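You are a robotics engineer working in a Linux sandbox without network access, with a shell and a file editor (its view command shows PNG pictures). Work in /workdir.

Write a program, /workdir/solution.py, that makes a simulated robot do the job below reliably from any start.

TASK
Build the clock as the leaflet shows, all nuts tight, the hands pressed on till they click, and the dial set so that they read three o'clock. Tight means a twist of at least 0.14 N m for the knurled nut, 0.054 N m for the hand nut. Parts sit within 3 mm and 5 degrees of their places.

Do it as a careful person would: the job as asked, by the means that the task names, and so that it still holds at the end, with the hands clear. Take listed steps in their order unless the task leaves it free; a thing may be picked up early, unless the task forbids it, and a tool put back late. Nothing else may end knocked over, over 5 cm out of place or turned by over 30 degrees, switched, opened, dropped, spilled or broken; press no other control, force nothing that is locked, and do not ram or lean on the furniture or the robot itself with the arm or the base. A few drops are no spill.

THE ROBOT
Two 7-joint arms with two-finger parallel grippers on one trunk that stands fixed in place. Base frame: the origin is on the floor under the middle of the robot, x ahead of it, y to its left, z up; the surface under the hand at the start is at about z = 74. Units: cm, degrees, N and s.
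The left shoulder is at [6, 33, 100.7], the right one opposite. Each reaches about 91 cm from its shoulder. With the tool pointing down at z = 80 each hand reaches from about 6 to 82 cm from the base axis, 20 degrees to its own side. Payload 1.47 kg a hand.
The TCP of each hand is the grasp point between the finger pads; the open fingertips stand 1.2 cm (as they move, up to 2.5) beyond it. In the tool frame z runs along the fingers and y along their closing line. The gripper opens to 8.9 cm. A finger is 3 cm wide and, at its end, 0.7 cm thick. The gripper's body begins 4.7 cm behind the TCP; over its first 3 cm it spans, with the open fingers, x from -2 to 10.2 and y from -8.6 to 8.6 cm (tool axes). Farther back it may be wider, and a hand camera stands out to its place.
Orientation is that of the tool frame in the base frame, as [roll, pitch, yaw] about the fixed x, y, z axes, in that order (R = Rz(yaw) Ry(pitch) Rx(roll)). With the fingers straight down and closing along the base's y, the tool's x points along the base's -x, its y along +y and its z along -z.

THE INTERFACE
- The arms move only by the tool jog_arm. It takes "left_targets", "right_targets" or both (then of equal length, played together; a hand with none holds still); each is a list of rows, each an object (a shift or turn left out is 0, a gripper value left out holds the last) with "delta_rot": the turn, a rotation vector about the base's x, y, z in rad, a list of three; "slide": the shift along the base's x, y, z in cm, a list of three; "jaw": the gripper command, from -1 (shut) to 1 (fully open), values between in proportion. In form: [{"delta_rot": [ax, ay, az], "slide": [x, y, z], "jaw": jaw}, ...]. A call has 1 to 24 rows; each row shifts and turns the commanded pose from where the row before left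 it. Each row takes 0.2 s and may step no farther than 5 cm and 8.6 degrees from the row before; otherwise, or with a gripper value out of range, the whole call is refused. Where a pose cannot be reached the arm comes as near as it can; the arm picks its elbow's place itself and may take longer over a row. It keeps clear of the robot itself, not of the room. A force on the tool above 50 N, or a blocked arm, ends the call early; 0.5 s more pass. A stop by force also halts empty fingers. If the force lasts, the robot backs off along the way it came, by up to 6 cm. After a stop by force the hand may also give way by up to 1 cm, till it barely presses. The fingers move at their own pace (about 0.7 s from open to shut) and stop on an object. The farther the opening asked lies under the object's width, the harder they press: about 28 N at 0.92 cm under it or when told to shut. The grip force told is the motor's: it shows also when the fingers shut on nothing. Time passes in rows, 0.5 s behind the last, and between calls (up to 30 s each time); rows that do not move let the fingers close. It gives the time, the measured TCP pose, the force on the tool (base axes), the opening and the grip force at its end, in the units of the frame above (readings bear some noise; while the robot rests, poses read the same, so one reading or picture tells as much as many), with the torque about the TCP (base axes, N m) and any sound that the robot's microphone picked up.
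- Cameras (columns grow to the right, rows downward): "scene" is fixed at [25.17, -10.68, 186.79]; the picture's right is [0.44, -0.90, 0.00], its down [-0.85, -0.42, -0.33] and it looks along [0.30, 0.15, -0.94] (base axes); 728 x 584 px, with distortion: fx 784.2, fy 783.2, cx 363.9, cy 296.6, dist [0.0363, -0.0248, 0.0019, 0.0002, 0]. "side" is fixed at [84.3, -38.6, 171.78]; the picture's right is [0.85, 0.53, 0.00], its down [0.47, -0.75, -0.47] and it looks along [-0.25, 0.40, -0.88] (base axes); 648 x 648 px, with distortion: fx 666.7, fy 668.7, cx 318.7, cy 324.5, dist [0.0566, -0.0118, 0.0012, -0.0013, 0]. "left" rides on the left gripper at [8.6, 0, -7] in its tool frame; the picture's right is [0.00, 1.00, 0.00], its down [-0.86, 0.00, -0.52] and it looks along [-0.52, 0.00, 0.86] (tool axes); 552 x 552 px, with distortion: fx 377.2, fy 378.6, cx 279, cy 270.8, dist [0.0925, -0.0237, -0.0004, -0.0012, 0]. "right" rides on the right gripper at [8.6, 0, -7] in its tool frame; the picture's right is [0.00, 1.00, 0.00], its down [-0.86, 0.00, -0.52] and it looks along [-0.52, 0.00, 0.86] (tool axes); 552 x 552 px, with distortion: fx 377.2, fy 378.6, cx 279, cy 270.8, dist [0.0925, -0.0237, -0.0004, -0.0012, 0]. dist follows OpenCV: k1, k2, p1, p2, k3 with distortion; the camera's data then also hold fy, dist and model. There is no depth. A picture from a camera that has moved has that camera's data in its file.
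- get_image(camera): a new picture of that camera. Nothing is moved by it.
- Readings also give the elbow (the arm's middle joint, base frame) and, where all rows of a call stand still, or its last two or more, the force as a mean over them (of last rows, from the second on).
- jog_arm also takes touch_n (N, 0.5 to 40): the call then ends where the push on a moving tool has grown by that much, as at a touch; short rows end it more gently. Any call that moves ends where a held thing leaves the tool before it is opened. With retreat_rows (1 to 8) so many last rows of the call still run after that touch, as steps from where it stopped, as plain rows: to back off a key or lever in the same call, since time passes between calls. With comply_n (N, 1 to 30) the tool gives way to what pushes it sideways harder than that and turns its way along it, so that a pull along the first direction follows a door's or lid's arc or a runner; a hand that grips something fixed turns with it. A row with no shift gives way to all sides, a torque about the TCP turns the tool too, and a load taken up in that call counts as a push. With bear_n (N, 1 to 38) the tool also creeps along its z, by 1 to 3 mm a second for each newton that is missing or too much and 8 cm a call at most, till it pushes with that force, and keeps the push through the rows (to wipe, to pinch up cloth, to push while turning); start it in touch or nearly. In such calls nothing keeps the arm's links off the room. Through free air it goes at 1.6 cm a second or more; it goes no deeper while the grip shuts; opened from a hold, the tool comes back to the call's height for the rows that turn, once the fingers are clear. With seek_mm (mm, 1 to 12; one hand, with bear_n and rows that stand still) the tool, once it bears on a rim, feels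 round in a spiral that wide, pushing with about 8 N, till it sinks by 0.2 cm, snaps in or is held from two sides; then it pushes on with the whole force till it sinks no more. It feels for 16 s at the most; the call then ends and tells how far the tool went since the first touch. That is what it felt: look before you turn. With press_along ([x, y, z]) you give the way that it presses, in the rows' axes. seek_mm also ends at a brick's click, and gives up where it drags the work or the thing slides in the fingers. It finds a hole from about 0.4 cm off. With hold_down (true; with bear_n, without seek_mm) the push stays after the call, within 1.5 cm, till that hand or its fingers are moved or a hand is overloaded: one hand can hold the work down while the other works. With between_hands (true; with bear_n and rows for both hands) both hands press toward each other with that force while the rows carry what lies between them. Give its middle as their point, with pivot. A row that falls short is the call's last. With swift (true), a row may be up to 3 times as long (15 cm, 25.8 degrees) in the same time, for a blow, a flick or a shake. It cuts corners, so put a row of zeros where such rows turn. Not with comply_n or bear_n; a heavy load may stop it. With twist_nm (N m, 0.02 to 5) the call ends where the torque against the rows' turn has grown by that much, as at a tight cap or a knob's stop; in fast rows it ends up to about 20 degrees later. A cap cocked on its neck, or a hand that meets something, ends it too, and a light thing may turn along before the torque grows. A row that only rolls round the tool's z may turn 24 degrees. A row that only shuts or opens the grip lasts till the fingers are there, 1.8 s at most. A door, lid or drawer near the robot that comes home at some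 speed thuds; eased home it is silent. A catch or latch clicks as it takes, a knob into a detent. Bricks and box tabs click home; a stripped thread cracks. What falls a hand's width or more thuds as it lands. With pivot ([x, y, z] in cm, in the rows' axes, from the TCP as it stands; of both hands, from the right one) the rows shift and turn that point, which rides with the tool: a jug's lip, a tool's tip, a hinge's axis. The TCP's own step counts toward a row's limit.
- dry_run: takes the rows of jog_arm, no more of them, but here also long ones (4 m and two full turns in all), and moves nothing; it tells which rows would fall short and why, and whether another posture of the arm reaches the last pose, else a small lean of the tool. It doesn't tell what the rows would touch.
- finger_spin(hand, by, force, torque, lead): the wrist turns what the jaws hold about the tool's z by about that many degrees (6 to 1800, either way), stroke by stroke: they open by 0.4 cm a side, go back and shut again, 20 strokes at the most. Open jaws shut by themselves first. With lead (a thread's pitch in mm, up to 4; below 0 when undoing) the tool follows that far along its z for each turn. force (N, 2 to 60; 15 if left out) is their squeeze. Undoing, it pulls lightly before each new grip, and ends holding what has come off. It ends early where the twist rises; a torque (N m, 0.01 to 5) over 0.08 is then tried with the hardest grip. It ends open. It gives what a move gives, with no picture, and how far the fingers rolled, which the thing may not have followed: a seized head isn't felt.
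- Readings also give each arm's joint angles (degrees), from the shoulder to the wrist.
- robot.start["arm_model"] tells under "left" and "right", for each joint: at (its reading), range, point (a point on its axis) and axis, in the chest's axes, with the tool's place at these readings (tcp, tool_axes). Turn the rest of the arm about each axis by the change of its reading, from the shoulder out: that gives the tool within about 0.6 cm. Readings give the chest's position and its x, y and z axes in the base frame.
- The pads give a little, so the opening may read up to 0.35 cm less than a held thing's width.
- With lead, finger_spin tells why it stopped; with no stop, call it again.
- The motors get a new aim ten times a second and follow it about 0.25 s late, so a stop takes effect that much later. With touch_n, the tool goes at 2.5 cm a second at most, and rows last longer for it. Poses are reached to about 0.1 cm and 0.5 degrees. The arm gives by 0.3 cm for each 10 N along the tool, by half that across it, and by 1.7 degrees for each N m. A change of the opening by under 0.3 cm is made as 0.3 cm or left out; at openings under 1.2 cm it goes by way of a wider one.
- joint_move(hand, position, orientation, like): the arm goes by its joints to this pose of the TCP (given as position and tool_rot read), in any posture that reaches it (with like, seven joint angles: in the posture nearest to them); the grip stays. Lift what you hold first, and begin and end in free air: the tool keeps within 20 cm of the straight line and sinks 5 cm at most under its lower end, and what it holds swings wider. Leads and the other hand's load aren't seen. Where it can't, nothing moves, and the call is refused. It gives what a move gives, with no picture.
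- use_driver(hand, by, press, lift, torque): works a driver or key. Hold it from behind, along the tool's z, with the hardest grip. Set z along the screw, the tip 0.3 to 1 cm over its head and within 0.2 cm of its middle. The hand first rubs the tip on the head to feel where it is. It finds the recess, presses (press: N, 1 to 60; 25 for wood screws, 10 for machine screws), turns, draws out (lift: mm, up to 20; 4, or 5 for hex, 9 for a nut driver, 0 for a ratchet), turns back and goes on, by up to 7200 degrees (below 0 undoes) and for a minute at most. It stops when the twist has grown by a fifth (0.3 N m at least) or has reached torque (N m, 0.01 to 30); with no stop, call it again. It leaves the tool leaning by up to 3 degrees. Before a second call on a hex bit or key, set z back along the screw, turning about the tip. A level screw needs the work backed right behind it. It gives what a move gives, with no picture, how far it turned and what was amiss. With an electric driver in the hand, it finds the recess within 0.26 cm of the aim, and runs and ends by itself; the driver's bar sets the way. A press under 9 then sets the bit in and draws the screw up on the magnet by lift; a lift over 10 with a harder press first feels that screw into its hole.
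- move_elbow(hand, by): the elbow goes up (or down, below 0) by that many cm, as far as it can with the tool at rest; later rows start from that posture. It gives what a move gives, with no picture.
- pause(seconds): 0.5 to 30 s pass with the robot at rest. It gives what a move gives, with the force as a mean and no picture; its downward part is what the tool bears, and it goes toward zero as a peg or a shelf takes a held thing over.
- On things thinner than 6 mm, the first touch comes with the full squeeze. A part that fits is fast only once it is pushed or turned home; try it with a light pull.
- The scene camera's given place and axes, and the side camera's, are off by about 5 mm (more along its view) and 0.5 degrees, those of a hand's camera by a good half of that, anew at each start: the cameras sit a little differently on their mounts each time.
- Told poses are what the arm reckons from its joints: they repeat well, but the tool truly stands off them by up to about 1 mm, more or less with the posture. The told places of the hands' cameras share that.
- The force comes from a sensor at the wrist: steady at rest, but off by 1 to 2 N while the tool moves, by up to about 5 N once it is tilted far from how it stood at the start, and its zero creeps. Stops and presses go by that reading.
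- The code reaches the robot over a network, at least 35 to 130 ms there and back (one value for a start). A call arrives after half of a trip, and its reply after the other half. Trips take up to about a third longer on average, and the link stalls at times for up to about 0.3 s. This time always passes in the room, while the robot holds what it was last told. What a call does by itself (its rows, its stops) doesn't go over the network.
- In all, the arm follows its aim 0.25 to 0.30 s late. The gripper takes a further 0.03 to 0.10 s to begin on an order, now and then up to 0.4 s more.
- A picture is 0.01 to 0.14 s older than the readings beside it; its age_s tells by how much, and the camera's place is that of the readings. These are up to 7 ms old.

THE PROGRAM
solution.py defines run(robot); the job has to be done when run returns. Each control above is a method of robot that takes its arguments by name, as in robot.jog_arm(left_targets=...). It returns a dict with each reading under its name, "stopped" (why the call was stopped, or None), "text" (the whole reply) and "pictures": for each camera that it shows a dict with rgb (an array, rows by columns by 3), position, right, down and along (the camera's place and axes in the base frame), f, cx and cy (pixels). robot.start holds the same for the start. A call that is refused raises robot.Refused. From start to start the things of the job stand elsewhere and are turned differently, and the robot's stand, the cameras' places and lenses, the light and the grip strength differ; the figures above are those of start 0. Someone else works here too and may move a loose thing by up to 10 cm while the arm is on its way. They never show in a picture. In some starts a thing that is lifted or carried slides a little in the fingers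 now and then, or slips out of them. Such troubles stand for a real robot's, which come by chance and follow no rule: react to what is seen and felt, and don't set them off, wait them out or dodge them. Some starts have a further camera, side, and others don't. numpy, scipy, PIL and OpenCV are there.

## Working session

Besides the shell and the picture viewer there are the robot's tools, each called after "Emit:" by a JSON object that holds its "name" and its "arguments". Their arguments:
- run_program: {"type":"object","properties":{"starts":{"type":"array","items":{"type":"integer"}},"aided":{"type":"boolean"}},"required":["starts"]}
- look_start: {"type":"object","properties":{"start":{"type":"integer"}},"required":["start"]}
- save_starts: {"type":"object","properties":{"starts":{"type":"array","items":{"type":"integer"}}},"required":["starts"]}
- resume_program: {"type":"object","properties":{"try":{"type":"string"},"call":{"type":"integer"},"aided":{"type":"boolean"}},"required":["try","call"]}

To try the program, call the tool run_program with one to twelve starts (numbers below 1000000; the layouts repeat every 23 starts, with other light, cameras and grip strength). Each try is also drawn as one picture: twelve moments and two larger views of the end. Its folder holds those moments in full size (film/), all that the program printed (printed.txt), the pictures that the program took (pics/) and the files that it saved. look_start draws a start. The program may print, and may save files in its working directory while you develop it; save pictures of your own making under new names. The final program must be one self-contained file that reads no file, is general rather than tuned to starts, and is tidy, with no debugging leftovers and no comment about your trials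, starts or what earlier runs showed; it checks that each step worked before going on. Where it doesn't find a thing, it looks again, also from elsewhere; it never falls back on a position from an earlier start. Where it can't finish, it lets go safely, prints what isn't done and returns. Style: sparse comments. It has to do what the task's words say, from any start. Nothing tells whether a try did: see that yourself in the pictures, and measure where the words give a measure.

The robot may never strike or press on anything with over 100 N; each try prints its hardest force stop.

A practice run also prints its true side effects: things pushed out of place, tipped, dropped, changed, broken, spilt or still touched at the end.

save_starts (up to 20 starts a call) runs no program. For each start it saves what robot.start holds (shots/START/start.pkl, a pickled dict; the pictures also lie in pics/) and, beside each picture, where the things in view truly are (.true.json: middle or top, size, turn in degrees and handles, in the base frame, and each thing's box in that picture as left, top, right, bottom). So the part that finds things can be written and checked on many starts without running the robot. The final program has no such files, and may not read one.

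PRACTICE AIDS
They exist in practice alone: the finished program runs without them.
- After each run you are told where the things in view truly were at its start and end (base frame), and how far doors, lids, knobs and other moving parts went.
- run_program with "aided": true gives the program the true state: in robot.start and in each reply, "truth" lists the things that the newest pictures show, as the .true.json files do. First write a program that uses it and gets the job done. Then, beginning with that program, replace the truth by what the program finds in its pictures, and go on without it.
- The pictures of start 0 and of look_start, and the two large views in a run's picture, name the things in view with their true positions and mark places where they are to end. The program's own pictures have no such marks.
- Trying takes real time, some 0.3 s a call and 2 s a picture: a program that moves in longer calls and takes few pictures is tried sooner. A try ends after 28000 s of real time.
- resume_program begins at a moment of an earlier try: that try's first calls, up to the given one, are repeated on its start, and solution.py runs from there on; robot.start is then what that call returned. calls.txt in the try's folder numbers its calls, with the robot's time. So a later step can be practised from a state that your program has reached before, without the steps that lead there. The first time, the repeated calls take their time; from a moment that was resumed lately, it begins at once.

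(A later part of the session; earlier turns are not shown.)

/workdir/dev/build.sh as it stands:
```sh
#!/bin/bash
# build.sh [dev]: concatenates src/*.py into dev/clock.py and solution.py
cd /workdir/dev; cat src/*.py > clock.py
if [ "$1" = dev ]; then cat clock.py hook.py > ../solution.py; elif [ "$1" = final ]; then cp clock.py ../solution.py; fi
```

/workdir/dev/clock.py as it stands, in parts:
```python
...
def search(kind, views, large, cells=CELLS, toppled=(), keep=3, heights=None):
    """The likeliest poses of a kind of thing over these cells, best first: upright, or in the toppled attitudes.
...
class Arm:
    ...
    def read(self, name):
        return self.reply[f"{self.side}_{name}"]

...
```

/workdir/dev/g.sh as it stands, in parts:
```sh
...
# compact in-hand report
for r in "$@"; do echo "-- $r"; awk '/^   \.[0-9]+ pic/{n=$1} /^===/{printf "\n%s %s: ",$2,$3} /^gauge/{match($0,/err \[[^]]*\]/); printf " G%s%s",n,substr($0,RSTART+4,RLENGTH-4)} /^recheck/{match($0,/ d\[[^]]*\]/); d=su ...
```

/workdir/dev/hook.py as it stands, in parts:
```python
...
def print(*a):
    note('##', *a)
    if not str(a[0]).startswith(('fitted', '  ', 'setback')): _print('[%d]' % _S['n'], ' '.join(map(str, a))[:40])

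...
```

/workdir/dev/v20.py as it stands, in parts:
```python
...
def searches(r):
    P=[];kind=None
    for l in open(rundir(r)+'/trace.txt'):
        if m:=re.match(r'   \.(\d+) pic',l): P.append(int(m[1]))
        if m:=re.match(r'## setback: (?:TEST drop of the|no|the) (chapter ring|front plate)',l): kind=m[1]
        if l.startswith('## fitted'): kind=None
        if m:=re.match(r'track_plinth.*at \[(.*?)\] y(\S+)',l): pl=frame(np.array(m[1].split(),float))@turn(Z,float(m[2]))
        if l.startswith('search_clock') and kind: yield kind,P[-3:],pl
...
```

```bash
cd /workdir/dev; cp old/final_032.py ../solution.py; for s in 231 232 233 234 235 236; do echo "== $s"; grep -E '^## setback' ../runs/037_start$s/trace.txt | sed 's/## setback: //; s/TEST drop of the/DROP/' | cut -c1-60 | tr '\n' ';'; echo; done; grep -E 'barrel at' ../runs/037_start231/trace.txt | tail -4 | cut -c1-170; ls ../runs/037_start231/film | tail -4
```

```text
== 231
the fingers missed the copper wheel;DROP anchor;DROP front plate;DROP knurled nut;DROP chapter ring;DROP hand nut;
== 232
DROP barrel;DROP centre wheel;DROP escape wheel;DROP anchor;DROP knurled nut;DROP knurled nut;DROP knurled nut;the knurled nut slipped out of the fingers;the knurled nut cannot be grasped where it lies;the knurled nut cannot be grasped where it lies;the chapter ring slipped out of the fingers;DROP chapter ring;the chapter ring slipped out of the fingers;the right arm refused a move: row 1 steps farther than a row;DROP hand nut;the hand nut is not where it was seen;
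== 233
DROP centre wheel;DROP anchor;DROP front plate;the knurled nut slipped out of the fingers;DROP bell;DROP knurled nut;the knurled nut slipped out of the fingers;the hour hand slipped out of the fingers;
== 234
DROP centre wheel;DROP anchor;DROP knurled nut;DROP chapter ring;the fingers missed the chapter ring;the chapter ring slipped out of the fingers;the hour hand slipped out of the fingers;DROP minute hand;DROP hand nut;
== 235
DROP barrel;the barrel is not where it was seen;no centre wheel is to be seen;the centre wheel slipped out of the fingers;no centre wheel is to be seen;the centre wheel slipped out of the fingers;DROP copper wheel;DROP escape wheel;DROP front plate;DROP hour hand;
== 236
the barrel slipped out of the fingers;DROP escape wheel;the escape wheel slipped out of the fingers;DROP front plate;DROP chapter ring;DROP hour hand;DROP minute hand;
gauge(0.0s): s0.51 inhand [-0.53  0.02  5.39] lean 10.0 barrel at [64.58 53.13 74.03] y-0 t0 | err [-0.11  0.04  0.03] y0.0 true tilt 1 foot 74.0
recheck(0.1s): slid 0.00 barrel at [61.26  7.14 86.68] y-80 t0 | err [-0.14  0.04 -0.02] y0.0 true tilt 1 foot 86.6
recheck(0.1s): slid 0.00 barrel at [61.08  7.   81.47] y-80 t0 | err [-0.13  0.01  0.07] y0.0 true tilt 1 foot 81.4
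inspect(0.0s): s0.37 dz 0.04 yaw 10.0 barrel at [61.1   7.01 76.52] y-80 t0 | err [0.   0.01 0.02] y0.0 true tilt 0 foot 76.5
08_769s.png
09_947s.png
10_1111s.png
11_1291s.png
```

```bash
cd /workdir/dev; ./build.sh; awk 'length>130{print FILENAME": "FNR": "length}' clock.py; python -m pyflakes clock.py 2>&1 | head; python - <<'E'
import ast,re
s=open('clock.py').read(); t=ast.parse(s)
names=set()
for n in ast.walk(t):
    if isinstance(n,(ast.FunctionDef,ast.ClassDef)): names.add(n.name)
for n in t.body:
    if isinstance(n,ast.Assign):
        for x in ast.walk(n.targets[0]):
            if isinstance(x,ast.Name): names.add(x.id)
print('unused:',[n for n in names if len(re.findall(r'\b'+n+r'\b',s))<2])
print([l for l in s.split('\n') if re.search(r'open\(|pickle|truth|print\(',l)])
E
diff old/final_032.py clock.py
```

```text
python3.13: No module named pyflakes
unused: ['__post_init__']
['                print(f"setback: {setback}")', '                print(f"fitted the {step.kind}")', '                print(f"setback: {setback}")', '        print("not done: " + ", ".join(step.kind for step in self.todo) if self.todo else "the clock is built")']
873a874,888
> def countersunk(wheel, views, believed):
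>     """Whether a wheel's upper end is its foot, where the bore is countersunk. Only views from beyond that end tell."""
>     end, sink = Shape(STEEL, (0, 0, 0), 0.8), Shape(STEEL, (0, 0, 0), 0.8)
>     end.rim(0.615, 0, STEEL, 0.8, count=12)
>     end.rim(0.27, 0, DARK, 1.6, count=8)
>     sink.rim(0.42, 0, STEEL, 2.0, shading=1)
>     top, marks = wheel.pose @ (shift(z=4.2) if wheel.pose[2, 2] > 0 else turn(Y, 180)), []
>     for view in windows(wheel.shape, wheel.pose, views):
>         eye = apply(inverse(top), view.pose[:3, 3])
>         pose, score = fit(end, top, [view], (0.15, 0.15, 0, 0, 0, 0), (0.1, 0.05), top)
>         if eye[2] > 0.78 * np.linalg.norm(eye) and score > 0.5:
>             marks.append(agreement(sink, pose[None], [view], 0.05)[0])
>     return max(marks) > 0.09 if marks else believed
> 
> 
1128a1144,1147
> 
>     def explain(self, thing):
>         """What lies within a thing's outline is that thing."""
>         self.low = self.low[cKDTree(thing.cloud()[:, :2]).query(self.low[:, :2])[0] > 0.4]
1392,1393c1411,1412
<     "barrel": [(5.44, 0.35), (4.3, 1.0), UPPER_HUB], "centre wheel": [(4.4, 1.8), (1.55, 0.6), UPPER_HUB],
<     "copper wheel": [(3.76, 2.25), (1.55, 0.8), UPPER_HUB], "escape wheel": [(3.16, 2.77), (1.55, 1.0), UPPER_HUB],
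---
>     "barrel": [(5.44, 0.35), (4.3, 1.0), UPPER_HUB], "centre wheel": [(4.4, 1.8), (1.2, 0.6), UPPER_HUB],
>     "copper wheel": [(3.76, 2.25), (1.2, 0.8), UPPER_HUB], "escape wheel": [(3.48, 2.77), (1.2, 1.0), UPPER_HUB],
1404a1424
> RELEASE_LEANS = (0, 30, 45, 55, 62, 70, -20, -28, -35, -42)
1407c1427
< CAPSIZING = {"bell": 59, "knurled nut": 104, "hand nut": 104}
---
> CAPSIZING = {kind: 104 for kind in NUTS + HANDS} | {"bell": 59}
1461c1481
<     pads = np.array([(0, 0.9), (0, 0.5), (0.95, 0.45), (-0.95, 0.45), (1.25, 0.55), (-1.25, 0.55)]
---
>     pads = np.array([(0, 0.9), (0, 0.5), (0.95, 0.45), (-0.95, 0.45), (1.25, 0.55), (-1.25, 0.55), (1.25, 0.4), (-1.25, 0.4)]
1478,1488c1498,1513
< def least_leans(kind, holds):
<     """How nearly upright the part can be put down with each hold; the bell may be let go from a little higher."""
<     lowest = -52 if kind == "bell" else -35
<     left = np.radians(np.maximum(0, np.abs(wrap(pitches_of(holds) - (70 + lowest) / 2)) - (70 - lowest) / 2))
<     return np.degrees(np.arccos(np.cos(left) * np.hypot(holds[:, 2, 0], holds[:, 2, 2]).clip(0, 1)))
< 
< 
< def righting_cost(kind, lean):
<     """The trouble that is left after a part is let go at this lean."""
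<     return np.select([lean <= STEADY[kind], lean <= CAPSIZING.get(kind, 180)],
<                      [2 * lean / STEADY[kind], 10 + lean / 12], 40 - lean / 30)
---
> def releases(kind, grip, holds):
>     """Ways to put a part down with each hold, best first: the trouble that is left, the tool's lean and its height."""
>     leans = np.c_[np.clip(pitches_of(holds), -52, 74), np.tile(RELEASE_LEANS, (len(holds), 1))]
>     distinct = np.unique(leans)
>     tools = np.reshape([aimed(0, lean) for lean in distinct], (-1, 4, 4))[np.searchsorted(distinct, leans)]
>     parts = tools @ np.linalg.inv(holds)[:, None]
>     feet = (parts[..., 2, :3] @ SHAPES[kind].hull.T).min(-1) + parts[..., 2, 3]
>     falls = np.maximum(0, feet - lowest_point(tools, swept_boxes(grip.width, grip.opening)) + 0.12)
>     tilts = np.degrees(np.arccos(parts[..., 2, 2].clip(-1, 1)))
>     if kind in HUBS[1:]:
>         # A slender part does not land on its foot from any height.
>         tilts = np.maximum(tilts, 90 * (falls > 1.0))
>     trouble = np.select([tilts <= STEADY[kind], tilts <= CAPSIZING.get(kind, 180)],
>                         [2 * tilts / STEADY[kind], 10 + tilts / 12], 40 - tilts / 30)
>     order = np.argsort(trouble + 4 * falls, kind="stable")
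>     return np.take_along_axis(np.dstack([trouble + falls, leans, TABLE + falls - feet]), order[..., None], 1)
1737,1738c1762,1765
<         if kind in NUTS and found.pose[2, 2] * (1 if collar_shows(found, views) else -1) > 0.9:
<             found = settle(kind, flipped(kind, found.pose, views[-1]), views, tops, 0.6)
---
>         if abs(found.pose[2, 2]) > 0.9 and (kind in NUTS or "wheel" in kind and kind in self.handled):
>             foot_up = collar_shows(found, views) if kind in NUTS else countersunk(found, views, tilt(thing.pose) > 90)
>             if foot_up == (found.pose[2, 2] > 0):
>                 found = settle(kind, flipped(kind, found.pose, views[-1]), views, tops, 0.6)
1747a1775,1776
>         if kind not in LARGE:
>             self.ground.explain(thing)
1822a1852
>                 holds, costs = holds[np.isfinite(costs)], costs[np.isfinite(costs)]
1824,1826c1854,1855
<                 detour = (14 if grip.offset else 7) + righting_cost(thing.kind, least_leans(thing.kind, holds))
<                 costs += detour + np.abs(pitches) / 30
<                 for pitch in set(pitches[np.isfinite(costs)]):
---
>                 costs += (14 if grip.offset else 7) + releases(thing.kind, grip, holds)[:, 0, 0] + np.abs(pitches) / 30
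>                 for pitch in set(pitches):
1853,1860c1882,1884
<         boxes, options = swept_boxes(load.grip.width, load.grip.opening), []
<         for lean in (np.clip(load.pitch, -52, 74), 0, 30, 45, 55, 62, 70, -20, -28, -35, -42):
<             part = aimed(0, lean) @ load.pose
<             foot = apply(part, load.shape.cloud)[:, 2].min()
<             fall = max(0, foot - lowest_point(aimed(0, lean), boxes) + 0.12)
<             base = shift(*-apply(part, load.shape.middle)[:2], TABLE + fall - foot) @ aimed(0, lean)
<             options.append((righting_cost(load.kind, tilt(part)) + 4 * fall, base))
<         for trouble, base in sorted(options, key=lambda option: option[0]):
---
>         boxes = swept_boxes(load.grip.width, load.grip.opening)
>         for trouble, lean, height in releases(load.kind, load.grip, inverse(load.pose)[None])[0]:
>             base = shift(*-apply(aimed(0, lean), load.middle)[:2], height) @ aimed(0, lean)
1991a2016,2020
>         arm.go(shift(z=0.15) @ arm.pose, shift(z=0.15) @ arm.pose @ shift(z=-LIFT), step=1.2)
>         # A part that hangs on the fingers by its disc or its arms comes off here, not on the way.
>         boxes = swept_boxes(load.grip.width, OPEN)
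>         if np.isfinite(tool_costs(arm, self.other(arm), arm.pose[None], [], boxes, self.obstacles(tool[:3, 3]))[0]):
>             arm.grip(OPEN)
1994d2022
<         arm.go(shift(z=0.15) @ arm.pose, shift(z=0.15) @ arm.pose @ shift(z=-LIFT), step=1.2)
```

```bash
cd /workdir/dev; n=$(grep -n 'refused' ../runs/037_start232/trace.txt | head -1 | cut -d: -f1); sed -n "$((n-22)),$((n+10))p" ../runs/037_start232/trace.txt | cut -c1-260; grep -l 'steps farther' ../runs/*/trace.txt ../runs/*/printed.txt
```

```text
inspect(0.0s): s0.65 dz 0.00 yaw 0.6 chapter ring at [55.77  3.44 81.99] y-90 t0 | err [-0.13  0.04  0.04] y-0.2 true tilt 0 foot 82.0
## fitted the chapter ring

=== hour hand (call 960, 1661s, cpu 277)
plan_pick(0.5s): cost 1.2 right direct True w1.4+1.5 pitch 0 lean 0
   .961 1664s jog_a r6  p[57.45  5.25 96.96] F[0.1 1.  0.2] w4.51 J[32, 36, 6, 67, -3, 78, 84]  
   .962 1666s joint r0  p[45.49 11.48 97.04] F[0.  0.9 0.8] w4.51 J[47, 24, 1, 84, -1, 72, 4]  
   .963 1669s jog_a r7  p[45.46 11.43 87.73] F[0.4 1.2 0.2] w8.84 J[47, 29, 2, 93, -1, 58, 4]  
   .964 1673s jog_a r17  p[45.51 11.4  87.77] F[0.2 1.1 0.3] w8.84 J[58, 29, -12, 93, 7, 59, 89]  
   .965 pic right
   .966 1677s jog_a r17  p[45.61 11.42 87.8 ] F[0.1 1.1 0.3] w8.84 J[47, 29, 2, 93, -1, 58, 4]  
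   .967 pic right
track(0.2s): True s0.72 hour hand at [45.37 11.59 74.  ] y-76 t0 | err [-0.05  0.09  0.  ] y0.4 true tilt 0 foot 74.0
   .968 1679s jog_a r5  p[45.55 11.57 81.36] F[0.1 1.  0.2] w2.92 J[47, 34, 2, 96, -1, 50, 4]  
   .969 pic right
track(0.1s): True s0.71 hour hand at [45.35 11.59 74.  ] y-75 t0 | err [-0.06  0.09  0.  ] y0.8 true tilt 0 foot 74.0
   .970 1680s jog_a r2  p[45.45 11.54 80.29] F[0.  0.9 0.2] w2.92 J[47, 35, 2, 96, -2, 49, 5]  
   .971 1683s jog_a r9 {'touch_n': 7} p[45.44 11.54 76.82] F[0.1 1.  0.3] w2.92 J[47, 38, 2, 97, -2, 45, 5]  
   .972 1684s jog_a r1  p[45.43 11.54 76.82] F[0.1 1.  0.3] w1.47 J[47, 38, 2, 97, -2, 45, 5]  
   .973 pic right
gauge(0.0s): s0.74 inhand [0.01 0.   2.82] lean 0.0 hour hand at [45.32 11.6  73.97] y-75 t0 | err [-0.17  0.1  -0.02] y1.4 true tilt 0 foot 74.0
   .974 1686s jog_a r6 {'touch_n': 8} p[45.42 11.49 79.84] F[ 0.   0.8 -0.3] w1.47 J[47, 35, 2, 97, -2, 48, 5]  
   .refused jog_arm row 1 steps farther than a row can; nothing moved
## setback: the right arm refused a move: row 1 steps farther than a row can; nothing moved
   .975 1688s jog_a r1  p[45.42 11.49 79.83] F[0.1 1.  0. ] w2.48 J[47, 35, 2, 97, -2, 48, 5]  
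   .976 1690s jog_a r6  p[45.48 11.51 82.85] F[0.2 1.  0.1] w2.48 J[46, 33, 2, 96, -2, 52, 5]  
   .977 1692s jog_a r9  p[45.44 11.53 97.01] F[0.  1.1 0.2] w2.48 J[46, 25, 3, 84, -2, 72, 5]  
   .978 1694s joint r0  p[ 38.19 -47.05  99.49] F[-0.2  1.2  0.4] w2.48 J[-29, -45, -2, 160, 22, 40, -44]  
   .979 1695s jog_a l1  p[38.23 42.99 99.55] F[-0.4 -0.7  0.5] w8.88 J[-22, -51, -1, 163, 16, 40, -32]  
   .980 pic left
   .981 1698s joint l0  p[38.17 26.   99.58] F[-0.2 -0.9  0.5] w8.88 J[16, -54, 1, 165, -12, 40, 23]  
   .982 pic left
   .983 1699s joint l0  p[38.22  8.98 99.53] F[-0.1 -0.9  0.5] w8.88 J[43, -30, 2, 148, -31, 42, 65]  
../runs/026_start124/trace.txt
../runs/027_start147/trace.txt
../runs/037_start232/trace.txt
```

```bash
cd /workdir/dev; grep -n -v '^   \.' ../runs/037_start235/trace.txt | awk '/=== centre/{f=1} /=== copper/{f=0} f{print}' | grep -v -E 'plinth|board|plate|ring at|barrel|copper|escape|nut at|hand at|bell|anchor at' | cut -c1-190; grep -n 'held thing left' ../runs/037_start235/trace.txt | cut -c1-150
```

```text
204:=== centre wheel (call 127, 199s, cpu 35)
205:## setback: no centre wheel is to be seen
236:survey(10.3s): 
241:   s0.55 centre wheel at [91.33 35.94 74.  ] y0 t0 | err [-0.07 -0.06  0.  ] y0.0 true tilt 0 foot 74.0
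252:
253:=== centre wheel (call 157, 232s, cpu 46)
254:plan_pick(0.3s): cost 11.1 left direct False w1.2+1.5 pitch 50 lean 50
258:track(0.1s): True s0.71 centre wheel at [91.34 35.94 74.  ] y0 t0 | err [-0.06 -0.06  0.  ] y0.0 true tilt 0 foot 74.0
261:track(0.0s): True s0.75 centre wheel at [91.35 35.96 74.  ] y0 t0 | err [-0.05 -0.04  0.  ] y0.0 true tilt 0 foot 74.0
266:gauge(0.0s): s0.68 inhand [-3.62  0.    4.23] lean 50.0 centre wheel at [91.34 35.98 73.98] y-0 t0 | err [-0.07 -0.02 -0.02] y0.0 true tilt 0 foot 74.0
268:## setback: the centre wheel slipped out of the fingers
299:survey(15.3s): 
323:search_clock(5.6s): None
337:feel_for(0.2s): False
338:
339:=== centre wheel (call 215, 339s, cpu 67)
340:## setback: no centre wheel is to be seen
371:survey(18.9s): 
386:   s0.50 centre wheel at [91.21 36.15 74.43] y41 t46 | err [-0.11 -0.09 -0.01] y0.0 true tilt 46 foot 72.9
396:search_clock(5.1s): None
397:
398:=== centre wheel (call 251, 398s, cpu 91)
399:plan_pick(2.5s): cost 18.6 left direct False w1.2+0.8 pitch 80 lean 43
400:plan_pick(2.8s): cost 18.6 left direct False w1.2+0.8 pitch 80 lean 43
408:track(0.6s): True s0.49 centre wheel at [91.23 36.18 74.43] y41 t46 | err [-0.11 -0.06 -0.01] y0.0 true tilt 46 foot 72.9
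411:track(0.0s): True s0.51 centre wheel at [91.25 36.19 74.43] y41 t46 | err [-0.09 -0.05 -0.01] y0.0 true tilt 46 foot 72.9
425:plan_pick(0.3s): cost 1.0 left direct True w1.2+1.5 pitch 0 lean 0
430:track(0.1s): True s0.77 centre wheel at [41.95 -8.99 74.  ] y21 t0 | err [-0.05  0.01  0.  ] y0.0 true tilt 0 foot 74.0
433:track(0.1s): True s0.72 centre wheel at [41.96 -9.01 74.  ] y21 t0 | err [-0.04 -0.01  0.  ] y0.0 true tilt 0 foot 74.0
438:gauge(0.0s): s0.64 inhand [ 0.01 -0.02  5.16] lean 0.0 centre wheel at [42.02 -8.97 73.98] y21 t0 | err [-0.08  0.02 -0.02] y0.0 true tilt 0 foot 74.0
440:## setback: the centre wheel slipped out of the fingers
471:survey(10.8s): 
476:   s0.69 centre wheel at [42.32 -8.96 74.  ] y0 t0 | err [0.22 0.04 0.  ] y0.0 true tilt 0 foot 74.0
487:
488:=== centre wheel (call 314, 501s, cpu 106)
489:plan_pick(0.3s): cost 1.2 left direct True w1.2+1.5 pitch 0 lean 0
493:track(0.1s): True s0.71 centre wheel at [42.01 -8.94 74.  ] y0 t0 | err [-0.09  0.06  0.  ] y0.0 true tilt 0 foot 74.0
496:track(0.1s): True s0.69 centre wheel at [42.01 -8.92 74.  ] y0 t0 | err [-0.09  0.08  0.  ] y0.0 true tilt 0 foot 74.0
501:gauge(0.0s): s0.65 inhand [0.01 0.01 5.16] lean 0.0 centre wheel at [41.95 -8.99 74.08] y-0 t0 | err [-0.06  0.01  0.08] y0.0 true tilt 1 foot 74.0
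506:recheck(0.1s): slid 0.00 centre wheel at [61.04  8.49 86.65] y-70 t0 | err [-0.15 -0.    0.05] y0.0 true tilt 0 foot 86.6
513:lower(0.0s): True dz 0.06 off [ 0.1  -0.06]
518:inspect(0.0s): s0.20 dz 0.02 yaw 20.0 centre wheel at [61.02  8.45 76.5 ] y-70 t0 | err [-0.08 -0.05 -0.  ] y0.0 true tilt 0 foot 76.5
519:## fitted the centre wheel
520:
267:   .167 258s jog_a l6 {'touch_n': 8} p[90.64 36.45 82.54] F[-0.4 -1.2  0.5] w0.00 J[-6, 73, 0, 42, 55, 34, -75] STOP stopped in row 6 (left hand):
439:   .284 464s jog_a l6 {'touch_n': 8} p[42.06 -9.02 82.2 ] F[ 1.  -0.1  0. ] w0.00 J[48, 26, 1, 107, -1, 47, -4] STOP stopped in row 6 (left hand):
```

```bash
cd /workdir/dev; ./build.sh final; cp clock.py old/final_038.py; mkdir -p old/v038; cp src/*.py old/v038/; cmp ../solution.py old/final_038.py && grep -c 'cfg.json\|pickle' ../solution.py
```

```text
0
```

Emit:
{"name": "run_program", "arguments": {"starts": [237,238,239,240,241,242], "aided": false}}

```text
start 237: the program ran to its end; ended at 1585 s after 597 calls; force stops 0; side effects: none; picture: runs/038_start237/film.png
truly, at the start (base frame, cm): clock plinth middle [65.1, -11.1, 79.7], turned -63.0 degrees; spring barrel middle [61.5, 15.2, 77.1], turned 0.0 degrees; centre wheel middle [78.0, 19.0, 76.1], turned 174.0 degrees; copper wheel middle [56.0, 33.4, 76.1], turned 136.0 degrees; escape wheel middle [65.1, 29.3, 76.1], turned 123.0 degrees; clock anchor middle [75.6, 28.7, 76.1], turned 176.0 degrees; front plate middle [45.7, -35.2, 75.6], turned -15.0 degrees; chapter ring middle [68.6, -40.0, 75.5], turned -104.0 degrees; clock bell middle [47.6, 1.9, 74.9], turned 0.0 degrees; knurled nut middle [90.3, 18.1, 74.6], turned -101.0 degrees; knurled nut middle [50.0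, -22.4, 74.6], turned -30.0 degrees; hour hand middle [77.2, 34.4, 74.5], turned 137.0 degrees; minute hand middle [37.1, 14.2, 74.5], turned 3.0 degrees; hand nut middle [76.9, -28.5, 74.5], turned -116.0 degrees; knurled nut middle [84.5, -40.4, 74.6], turned 2.0 degrees; wheel board middle [61.1, 16.0, 75.2], turned -90.0 degrees
truly, at the end (base frame, cm): clock plinth middle [65.0, -11.1, 79.7], turned -63.0 degrees; spring barrel middle [62.1, -8.6, 78.6], turned -25.0 degrees; centre wheel middle [63.7, -11.8, 78.6], turned 105.0 degrees; copper wheel middle [62.9, -14.6, 78.6], turned -177.0 degrees; clock anchor middle [67.2, -15.3, 78.6], turned -63.0 degrees; front plate middle [63.7, -11.8, 81.6], turned 116.0 degrees; chapter ring middle [63.8, -11.8, 82.1], turned -63.0 degrees; clock bell middle [65.1, -1.2, 79.5], turned -63.0 degrees; knurled nut middle [65.1, -1.2, 81.0], turned 100.0 degrees; knurled nut middle [67.2, -18.8, 81.8], turned 53.0 degrees; hour hand middle [64.4, -13.2, 83.0], turned -63.0 degrees; minute hand middle [65.8, -10.7, 84.0], turned -63.0 degrees; hand nut middle [63.7, -11.8, 85.1], turned -101.0 degrees; knurled nut middle [60.2, -4.8, 81.8], turned -140.0 degrees; plate rest middle [53.3, -38.1, 74.7], turned -76.0 degrees; ring rest middle [68.6, -40.0, 74.7], turned -90.0 degrees
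truly, parts that move: casket lid turns from 0 (shut) to 100 (open) degrees: -0 at the start, -0 to -0 on the way, -0 at the end
fitted the barrel
fitted the centre wheel
fitted the copper wheel
fitted the escape wheel
fitted the anchor
fitted the front plate
fitted the knurled nut
fitted the knurled nut
fitted the bell
fitted the knurled nut
fitted the chapter ring
setback: the hour hand slipped out of the fingers
fitted the hour hand
fitted the minute hand
fitted the hand nut
the clock is built

start 238: the program ran to its end; ended at 1298 s after 454 calls; force stops 0; side effects: none; picture: runs/038_start238/film.png
truly, at the start (base frame, cm): clock plinth middle [38.2, -5.3, 79.7], turned 90.0 degrees; spring barrel middle [68.7, 19.9, 76.1], turned 50.0 degrees; centre wheel middle [58.7, 18.1, 77.1], turned 8.0 degrees; copper wheel middle [57.1, 8.1, 76.1], turned 83.0 degrees; escape wheel middle [86.1, 27.1, 76.1], turned -153.0 degrees; clock anchor middle [56.4, 47.0, 76.1], turned 139.0 degrees; front plate middle [63.1, -4.5, 74.8], turned -1.0 degrees; chapter ring middle [66.7, -31.0, 75.5], turned -106.0 degrees; clock bell middle [71.5, 31.1, 74.9], turned 131.0 degrees; knurled nut middle [72.9, 46.1, 74.6], turned -9.0 degrees; knurled nut middle [72.1, 4.6, 74.6], turned 127.0 degrees; hour hand middle [65.0, 4.2, 74.5], turned 171.0 degrees; minute hand middle [66.0, 42.7, 74.5], turned -28.0 degrees; hand nut middle [67.1, -12.0, 74.5], turned 102.0 degrees; knurled nut middle [50.2, -10.5, 74.6], turned -86.0 degrees; plate rest middle [50.1, -28.5, 74.7], turned -90.0 degrees
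truly, at the end (base frame, cm): clock plinth middle [38.2, -5.3, 79.7], turned 89.0 degrees; spring barrel middle [39.6, -8.9, 78.6], turned -21.0 degrees; centre wheel middle [39.7, -5.3, 78.6], turned -93.0 degrees; copper wheel middle [41.7, -3.2, 78.6], turned 12.0 degrees; escape wheel middle [40.6, -0.6, 78.6], turned 175.0 degrees; clock anchor middle [38.2, -0.6, 78.6], turned 89.0 degrees; front plate middle [39.7, -5.3, 81.6], turned 89.0 degrees; chapter ring middle [39.7, -5.4, 82.1], turned 89.0 degrees; clock bell middle [33.6, -14.1, 79.5], turned 149.0 degrees; knurled nut middle [39.8, 2.5, 81.8], turned -74.0 degrees; knurled nut middle [33.6, -14.0, 81.0], turned -169.0 degrees; hour hand middle [39.7, -3.8, 83.0], turned 90.0 degrees; minute hand middle [37.3, -5.2, 84.0], turned 88.0 degrees; hand nut middle [39.7, -5.3, 85.1], turned 125.0 degrees; knurled nut middle [39.6, -13.1, 81.8], turned -25.0 degrees; plate rest middle [50.1, -28.5, 74.7], turned -90.0 degrees
truly, parts that move: casket lid turns from 0 (shut) to 100 (open) degrees: -0 at the start, -0 to -0 on the way, -0 at the end
fitted the barrel
fitted the centre wheel
fitted the copper wheel
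fitted the escape wheel
fitted the anchor
fitted the front plate
fitted the knurled nut
fitted the knurled nut
fitted the bell
fitted the knurled nut
fitted the chapter ring
fitted the hour hand
fitted the minute hand
fitted the hand nut
the clock is built

start 239: the program ran to its end; ended at 1324 s after 445 calls; force stops 0; side effects: none; picture: runs/038_start239/film.png
truly, at the start (base frame, cm): clock plinth middle [57.6, -11.5, 79.7], turned -90.0 degrees; spring barrel middle [60.9, 22.9, 77.1], turned 139.0 degrees; centre wheel middle [62.3, 35.2, 76.1], turned -23.0 degrees; copper wheel middle [38.1, 6.5, 76.1], turned -169.0 degrees; escape wheel middle [44.9, -14.4, 76.1], turned 93.0 degrees; clock anchor middle [71.1, -3.2, 76.1], turned 6.0 degrees; front plate middle [36.6, -25.9, 74.8], turned -90.0 degrees; chapter ring middle [61.7, -39.2, 75.5], turned -96.0 degrees; clock bell middle [38.3, 0.4, 74.9], turned 2.0 degrees; knurled nut middle [72.6, -15.6, 74.6], turned 143.0 degrees; knurled nut middle [78.1, -34.8, 74.6], turned 112.0 degrees; hour hand middle [45.0, 33.8, 74.5], turned -57.0 degrees; minute hand middle [29.9, 1.4, 74.5], turned -174.0 degrees; hand nut middle [68.3, -14.4, 74.5], turned 36.0 degrees; knurled nut middle [50.0, -53.3, 74.6], turned -125.0 degrees; wheel board middle [56.1, 16.0, 75.2], turned -90.0 degrees
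truly, at the end (base frame, cm): clock plinth middle [57.1, -11.7, 79.7], turned -88.0 degrees; spring barrel middle [55.5, -8.3, 78.6], turned 70.0 degrees; centre wheel middle [55.6, -11.8, 78.6], turned 49.0 degrees; copper wheel middle [53.8, -14.1, 78.6], turned -142.0 degrees; escape wheel middle [54.9, -16.5, 78.6], turned 174.0 degrees; clock anchor middle [57.4, -16.4, 78.6], turned -88.0 degrees; front plate middle [55.6, -11.8, 81.6], turned -87.0 degrees; chapter ring middle [55.6, -11.7, 82.1], turned -88.0 degrees; clock bell middle [61.3, -2.8, 79.5], turned -106.0 degrees; knurled nut middle [55.9, -19.6, 81.8], turned 72.0 degrees; knurled nut middle [61.3, -2.8, 81.0], turned -149.0 degrees; hour hand middle [55.7, -13.3, 83.0], turned -87.0 degrees; minute hand middle [58.0, -11.7, 84.0], turned -88.0 degrees; hand nut middle [55.6, -11.8, 85.1], turned 39.0 degrees; knurled nut middle [55.3, -4.0, 81.8], turned 165.0 degrees; plate rest middle [48.2, -38.8, 74.7], turned -74.0 degrees
fitted the barrel
fitted the centre wheel
fitted the copper wheel
fitted the escape wheel
fitted the anchor
fitted the front plate
fitted the knurled nut
fitted the knurled nut
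fitted the bell
fitted the knurled nut
fitted the chapter ring
fitted the hour hand
fitted the minute hand
fitted the hand nut
the clock is built

start 240: the program ran to its end; ended at 1441 s after 527 calls; force stops 0; side effects: none; picture: runs/038_start240/film.png
truly, at the start (base frame, cm): clock plinth middle [57.3, -6.3, 79.7], turned -165.0 degrees; spring barrel middle [69.3, 44.3, 76.1], turned 95.0 degrees; centre wheel middle [75.6, 7.1, 76.1], turned 20.0 degrees; copper wheel middle [75.7, 29.6, 76.1], turned -101.0 degrees; escape wheel middle [36.5, 6.0, 76.1], turned -80.0 degrees; clock anchor middle [51.6, 18.8, 76.1], turned -86.0 degrees; front plate middle [44.3, -37.5, 74.8], turned 140.0 degrees; chapter ring middle [60.3, -29.6, 75.5], turned -111.0 degrees; clock bell middle [84.6, 33.0, 74.9], turned -19.0 degrees; knurled nut middle [76.6, 40.0, 74.6], turned -60.0 degrees; knurled nut middle [71.5, -31.7, 74.6], turned 118.0 degrees; hour hand middle [44.6, 15.3, 74.5], turned -113.0 degrees; minute hand middle [41.1, 43.3, 74.5], turned 5.0 degrees; hand nut middle [75.9, -33.6, 74.5], turned 46.0 degrees; knurled nut middle [53.3, -44.4, 74.6], turned 85.0 degrees; wheel board middle [61.1, 26.0, 75.2], turned -90.0 degrees
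truly, at the end (base frame, cm): clock plinth middle [57.0, -6.0, 79.7], turned -163.0 degrees; spring barrel middle [59.9, -3.6, 78.6], turned 99.0 degrees; centre wheel middle [56.6, -4.6, 78.6], turned 20.0 degrees; copper wheel middle [53.9, -3.3, 78.6], turned -92.0 degrees; escape wheel middle [51.8, -5.1, 78.6], turned 16.0 degrees; clock anchor middle [52.5, -7.5, 78.6], turned -164.0 degrees; front plate middle [56.6, -4.6, 81.6], turned -163.0 degrees; chapter ring middle [56.6, -4.6, 82.1], turned -163.0 degrees; clock bell middle [66.8, -7.8, 79.5], turned 98.0 degrees; knurled nut middle [64.0, -2.3, 81.8], turned 134.0 degrees; knurled nut middle [49.1, -6.9, 81.8], turned 115.0 degrees; hour hand middle [55.0, -5.0, 83.0], turned -164.0 degrees; minute hand middle [57.2, -6.9, 84.0], turned -163.0 degrees; hand nut middle [56.5, -4.6, 85.1], turned -13.0 degrees; knurled nut middle [66.7, -7.8, 81.0], turned -149.0 degrees; plate rest middle [47.1, -26.4, 74.7], turned -97.0 degrees
truly, parts that move: casket lid turns from 0 (shut) to 100 (open) degrees: -0 at the start, -0 to -0 on the way, -0 at the end
setback: the barrel is not where it was seen
fitted the barrel
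fitted the centre wheel
fitted the copper wheel
fitted the escape wheel
fitted the anchor
fitted the front plate
fitted the knurled nut
fitted the knurled nut
fitted the bell
fitted the knurled nut
setback: the chapter ring slipped out of the fingers
fitted the chapter ring
fitted the hour hand
fitted the minute hand
fitted the hand nut
the clock is built

start 241: the program ran to its end; ended at 1483 s after 562 calls; force stops 0; side effects: none; picture: runs/038_start241/film.png
truly, at the start (base frame, cm): clock plinth middle [63.8, -4.0, 79.7], turned 178.0 degrees; spring barrel middle [40.1, 4.6, 76.1], turned 163.0 degrees; centre wheel middle [76.9, 45.4, 76.1], turned -71.0 degrees; copper wheel middle [62.8, 11.6, 75.7], turned -157.0 degrees; escape wheel middle [61.5, 19.7, 77.1], turned -176.0 degrees; clock anchor middle [77.6, 10.4, 76.1], turned -103.0 degrees; front plate middle [61.3, -37.2, 75.7], turned 46.0 degrees; chapter ring middle [73.5, -23.8, 75.5], turned -86.0 degrees; clock bell middle [89.9, 31.8, 74.9], turned -61.0 degrees; knurled nut middle [52.1, 7.9, 74.6], turned -48.0 degrees; knurled nut middle [45.8, -7.3, 74.6], turned -104.0 degrees; hour hand middle [78.5, 30.7, 74.5], turned -165.0 degrees; minute hand middle [40.9, 14.7, 74.5], turned 146.0 degrees; hand nut middle [56.7, -15.1, 74.5], turned 172.0 degrees; knurled nut middle [62.1, -42.7, 74.6], turned -156.0 degrees; plate rest middle [60.2, -26.5, 74.7], turned -72.0 degrees
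truly, at the end (base frame, cm): clock plinth middle [61.0, -5.6, 79.7], turned -178.0 degrees; spring barrel middle [64.5, -4.0, 78.6], turned 126.0 degrees; centre wheel middle [61.0, -4.1, 78.6], turned -112.0 degrees; copper wheel middle [58.7, -2.2, 78.6], turned 176.0 degrees; escape wheel middle [56.3, -3.3, 78.6], turned -125.0 degrees; clock anchor middle [56.3, -5.9, 78.6], turned -178.0 degrees; front plate middle [61.0, -4.2, 81.6], turned 2.0 degrees; chapter ring middle [61.0, -4.2, 82.1], turned -178.0 degrees; clock bell middle [70.0, -9.9, 79.5], turned -50.0 degrees; knurled nut middle [70.0, -9.9, 81.0], turned 10.0 degrees; knurled nut middle [53.2, -4.4, 81.8], turned 38.0 degrees; hour hand middle [59.5, -4.2, 83.0], turned -177.0 degrees; minute hand middle [61.1, -6.5, 84.0], turned -177.0 degrees; hand nut middle [61.0, -4.1, 85.1], turned -175.0 degrees; knurled nut middle [68.8, -3.9, 81.8], turned -5.0 degrees; plate rest middle [60.2, -26.5, 74.7], turned -72.0 degrees
truly, parts that move: casket lid turns from 0 (shut) to 100 (open) degrees: -0 at the start, -0 to -0 on the way, -0 at the end
fitted the barrel
fitted the centre wheel
fitted the copper wheel
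fitted the escape wheel
fitted the anchor
fitted the front plate
fitted the knurled nut
fitted the knurled nut
fitted the bell
fitted the knurled nut
fitted the chapter ring
fitted the hour hand
fitted the minute hand
fitted the hand nut
the clock is built

start 242: the program ran to its end; ended at 1411 s after 498 calls; force stops 0; side effects: none; picture: runs/038_start242/film.png
truly, at the start (base frame, cm): clock plinth middle [56.1, 1.0, 79.7], turned -94.0 degrees; spring barrel middle [80.3, 36.4, 76.1], turned -81.0 degrees; centre wheel middle [57.9, 50.0, 76.1], turned -179.0 degrees; copper wheel middle [70.1, 8.3, 76.1], turned 31.0 degrees; escape wheel middle [38.5, 41.4, 76.1], turned 136.0 degrees; clock anchor middle [56.4, 27.1, 77.1], turned -52.0 degrees; front plate middle [63.5, -43.5, 74.8], turned -15.0 degrees; chapter ring middle [64.4, -22.7, 75.5], turned -124.0 degrees; clock bell middle [58.3, 35.0, 75.9], turned -7.0 degrees; knurled nut middle [44.6, 16.2, 74.6], turned 128.0 degrees; knurled nut middle [71.7, -6.0, 74.6], turned -142.0 degrees; hour hand middle [34.9, 23.6, 74.5], turned -57.0 degrees; minute hand middle [75.1, 30.3, 74.5], turned 68.0 degrees; hand nut middle [44.1, -14.9, 74.5], turned -14.0 degrees; knurled nut middle [70.7, -34.8, 74.6], turned 14.0 degrees; plate rest middle [50.1, -23.5, 74.7], turned -90.0 degrees
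truly, at the end (base frame, cm): clock plinth middle [55.6, 0.9, 79.7], turned -95.0 degrees; spring barrel middle [54.4, 4.6, 78.6], turned -162.0 degrees; centre wheel middle [54.1, 1.0, 78.6], turned 141.0 degrees; copper wheel middle [52.0, -1.0, 78.6], turned -45.0 degrees; escape wheel middle [52.8, -3.5, 78.6], turned 63.0 degrees; clock anchor middle [55.3, -3.7, 78.6], turned -95.0 degrees; front plate middle [54.1, 1.1, 81.6], turned -95.0 degrees; chapter ring middle [54.2, 1.1, 82.1], turned -95.0 degrees; clock bell middle [61.0, 9.3, 79.5], turned -11.0 degrees; knurled nut middle [60.9, 9.3, 81.0], turned 80.0 degrees; knurled nut middle [54.8, 8.8, 81.8], turned 61.0 degrees; hour hand middle [54.0, -0.5, 83.0], turned -95.0 degrees; minute hand middle [56.5, 0.9, 84.0], turned -93.0 degrees; hand nut middle [54.1, 1.1, 85.1], turned 4.0 degrees; knurled nut middle [53.5, -6.7, 81.8], turned 85.0 degrees; wheel board middle [57.5, 31.6, 75.2], turned -92.0 degrees
truly, parts that move: casket lid turns from 0 (shut) to 100 (open) degrees: -0 at the start, -0 to -0 on the way, -0 at the end
fitted the barrel
setback: the centre wheel is not where it was seen
fitted the centre wheel
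fitted the copper wheel
fitted the escape wheel
fitted the anchor
fitted the front plate
fitted the knurled nut
fitted the knurled nut
fitted the bell
fitted the knurled nut
fitted the chapter ring
fitted the hour hand
fitted the minute hand
fitted the hand nut
the clock is built
```

```bash
cd /workdir; cmp solution.py dev/old/final_038.py && echo same; ls runs/038_start237 runs/038_start237/film; ls runs/038_start237/pics | tail -20; cat runs/038_start237/printed.txt | tail -40
```

```text
same
runs/038_start237:
calls.txt
film
film.png
pics
printed.txt
solution.py

runs/038_start237/film:
00_0s.png
01_49s.png
02_88s.png
03_131s.png
04_189s.png
05_264s.png
06_412s.png
07_668s.png
08_935s.png
09_1155s.png
10_1353s.png
11_1585s.png
593_right.json
593_right.png
597_right.json
597_right.png
606_right.json
606_right.png
617_right.json
617_right.png
621_right.json
621_right.png
623_right.json
623_right.png
627_right.json
627_right.png
632_right.json
632_right.png
639_right.json
639_right.png
650_right.json
650_right.png
fitted the barrel
fitted the centre wheel
fitted the copper wheel
fitted the escape wheel
fitted the anchor
fitted the front plate
fitted the knurled nut
fitted the knurled nut
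fitted the bell
fitted the knurled nut
fitted the chapter ring
setback: the hour hand slipped out of the fingers
fitted the hour hand
fitted the minute hand
fitted the hand nut
the clock is built
```

View /workdir/runs/038_start237/film.png

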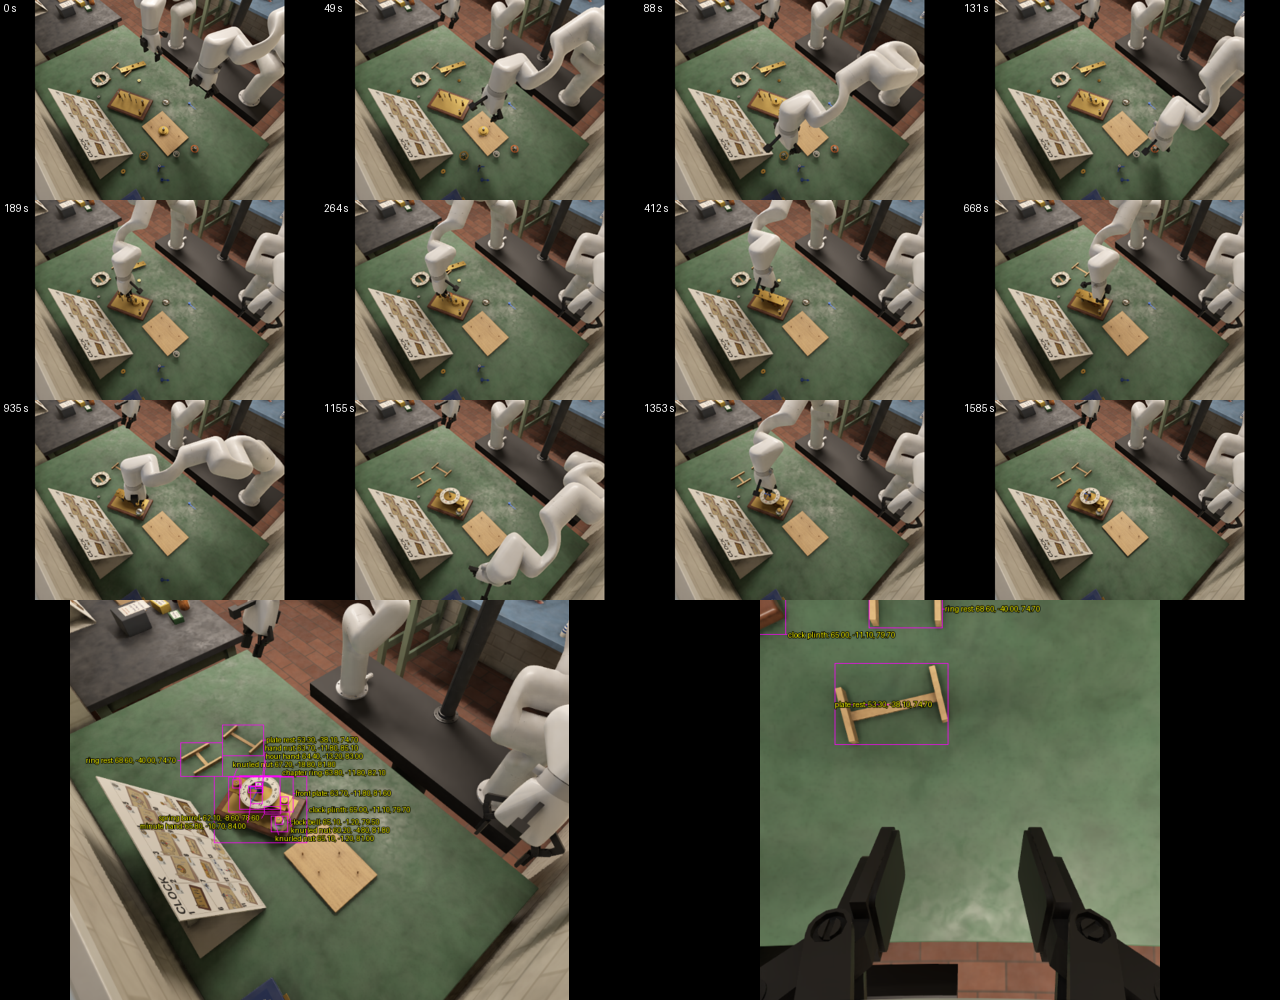

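```bash
cd /workdir; ls runs/038_start237/pics | grep png | tr '\n' ' '; echo; head -c 1500 runs/038_start237/calls.txt
```

```text
000_left.png 000_right.png 000_scene.png 000_side.png 005_left.png 007_left.png 009_left.png 012_left.png 014_left.png 016_left.png 020_right.png 022_right.png 025_right.png 027_right.png 029_right.png 032_right.png 037_left.png 039_left.png 044_left.png 049_left.png 053_left.png 062_left.png 067_left.png 069_left.png 074_left.png 079_left.png 090_left.png 095_left.png 098_left.png 102_left.png 118_right.png 121_right.png 125_right.png 130_right.png 133_right.png 141_right.png 147_left.png 149_left.png 154_left.png 170_right.png 172_right.png 176_right.png 181_right.png 184_right.png 189_right.png 193_right.png 200_left.png 202_left.png 204_left.png 209_left.png 226_right.png 228_right.png 230_right.png 234_right.png 240_right.png 243_right.png 250_right.png 255_right.png 257_right.png 261_right.png 267_right.png 277_right.png 281_right.png 283_right.png 287_right.png 291_right.png 295_right.png 301_right.png 312_right.png 317_right.png 319_right.png 323_right.png 337_right.png 339_right.png 343_right.png 347_right.png 350_right.png 357_right.png 368_right.png 374_left.png 376_left.png 380_left.png 385_left.png 388_left.png 395_left.png 399_left.png 402_left.png 406_left.png 419_left.png 421_left.png 425_left.png 429_left.png 433_left.png 439_left.png 449_left.png 454_right.png 456_right.png 460_right.png 464_right.png 467_right.png 474_right.png 481_left.png 483_left.png 485_left.png 489_left.png 496_left.png 498_left.png 500_left.png 502_left.png 504_left.png 506_left.png 509_right.png 511_right.png 513_right.png 515_right.png 517_right.png 519_right.png 525_left.png 527_left.png 529_left.png 533_left.png 548_right.png 550_right.png 552_right.png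 557_right.png 562_right.png 570_right.png 580_right.png 585_right.png 587_right.png 589_right.png 593_right.png 597_right.png 606_right.png 617_right.png 621_right.png 623_right.png 627_right.png 632_right.png 639_right.png 650_right.png 
1 3.2 s joint_move
2 6.2 s joint_move
3 7.0 s jog_arm
4 7.1 s get_image
5 9.1 s joint_move
6 9.2 s get_image
7 11.0 s joint_move
8 11.0 s get_image
9 13.1 s joint_move
10 13.1 s get_image
11 15.2 s joint_move
12 15.3 s get_image
13 16.8 s joint_move
14 16.9 s get_image
15 19.7 s joint_move
16 20.9 s jog_arm
17 20.9 s get_image
18 23.0 s joint_move
19 23.1 s get_image
20 24.8 s joint_move
21 24.9 s get_image
22 26.9 s joint_move
23 27.0 s get_image
24 29.2 s joint_move
25 29.3 s get_image
26 30.8 s joint_move
27 30.9 s get_image
28 32.9 s joint_move
29 48.9 s joint_move
30 51.3 s jog_arm
31 51.4 s get_image
32 53.2 s jog_arm
33 53.2 s get_image
34 54.3 s jog_arm
35 56.8 s jog_arm
36 57.8 s jog_arm
37 57.9 s get_image
38 60.0 s jog_arm
39 62.9 s jog_arm
40 63.9 s jog_arm
41 64.0 s get_image
42 65.3 s jog_arm
43 68.2 s jog_arm
44 68.3 s get_image
45 69.9 s jog_arm
46 75.4 s jog_arm
47 76.6 s jog_arm
48 78.1 s jog_arm
49 79.7 s jog_arm
50 81.3 s jog_arm
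51 81.4 s get_image
52 84.0 s jog_arm
53 85.1 s joint_move
54 87.6 s jog_arm
55 87.7 s get_image
56 89.4 s jog_arm
57 89.5 s get_image
58 90.6 s jog_arm
59 93.1 s jog_arm
60 94.1 s jog_arm
61 94.2 s get_image
62 96.2 s jog_arm
63 99.9 s jog_arm
64 101.0 s jog_arm
65 101.1 s get_image
66 102.4 s jog_arm
67 104.0 s jog_arm
68 109.5 s jog_arm
69 114.9 s jog_arm
70 116.2 s jog_arm
71 117.6 s jog_arm
72 119.2 s jog_arm
73 120.9 s jog_arm
74 120.9 s get_image
75 123.7 s jog_arm
76 125.9 s joint_move
77 129.0 s jog_arm
78 129.1 s get_ima
```

```bash
cd /workdir; python3 -c "
from PIL import Image
n=['200_left','202_left','226_right','250_right','632_right','650_right']
W=Image.new('RGB',(552*3,552*2))
for i,k in enumerate(n):
    W.paste(Image.open(f'runs/038_start237/pics/{k}.png').convert('RGB'),((i%3)*552,(i//3)*552))
W.save('view/a.png')
"
```

```text
(no output)
```

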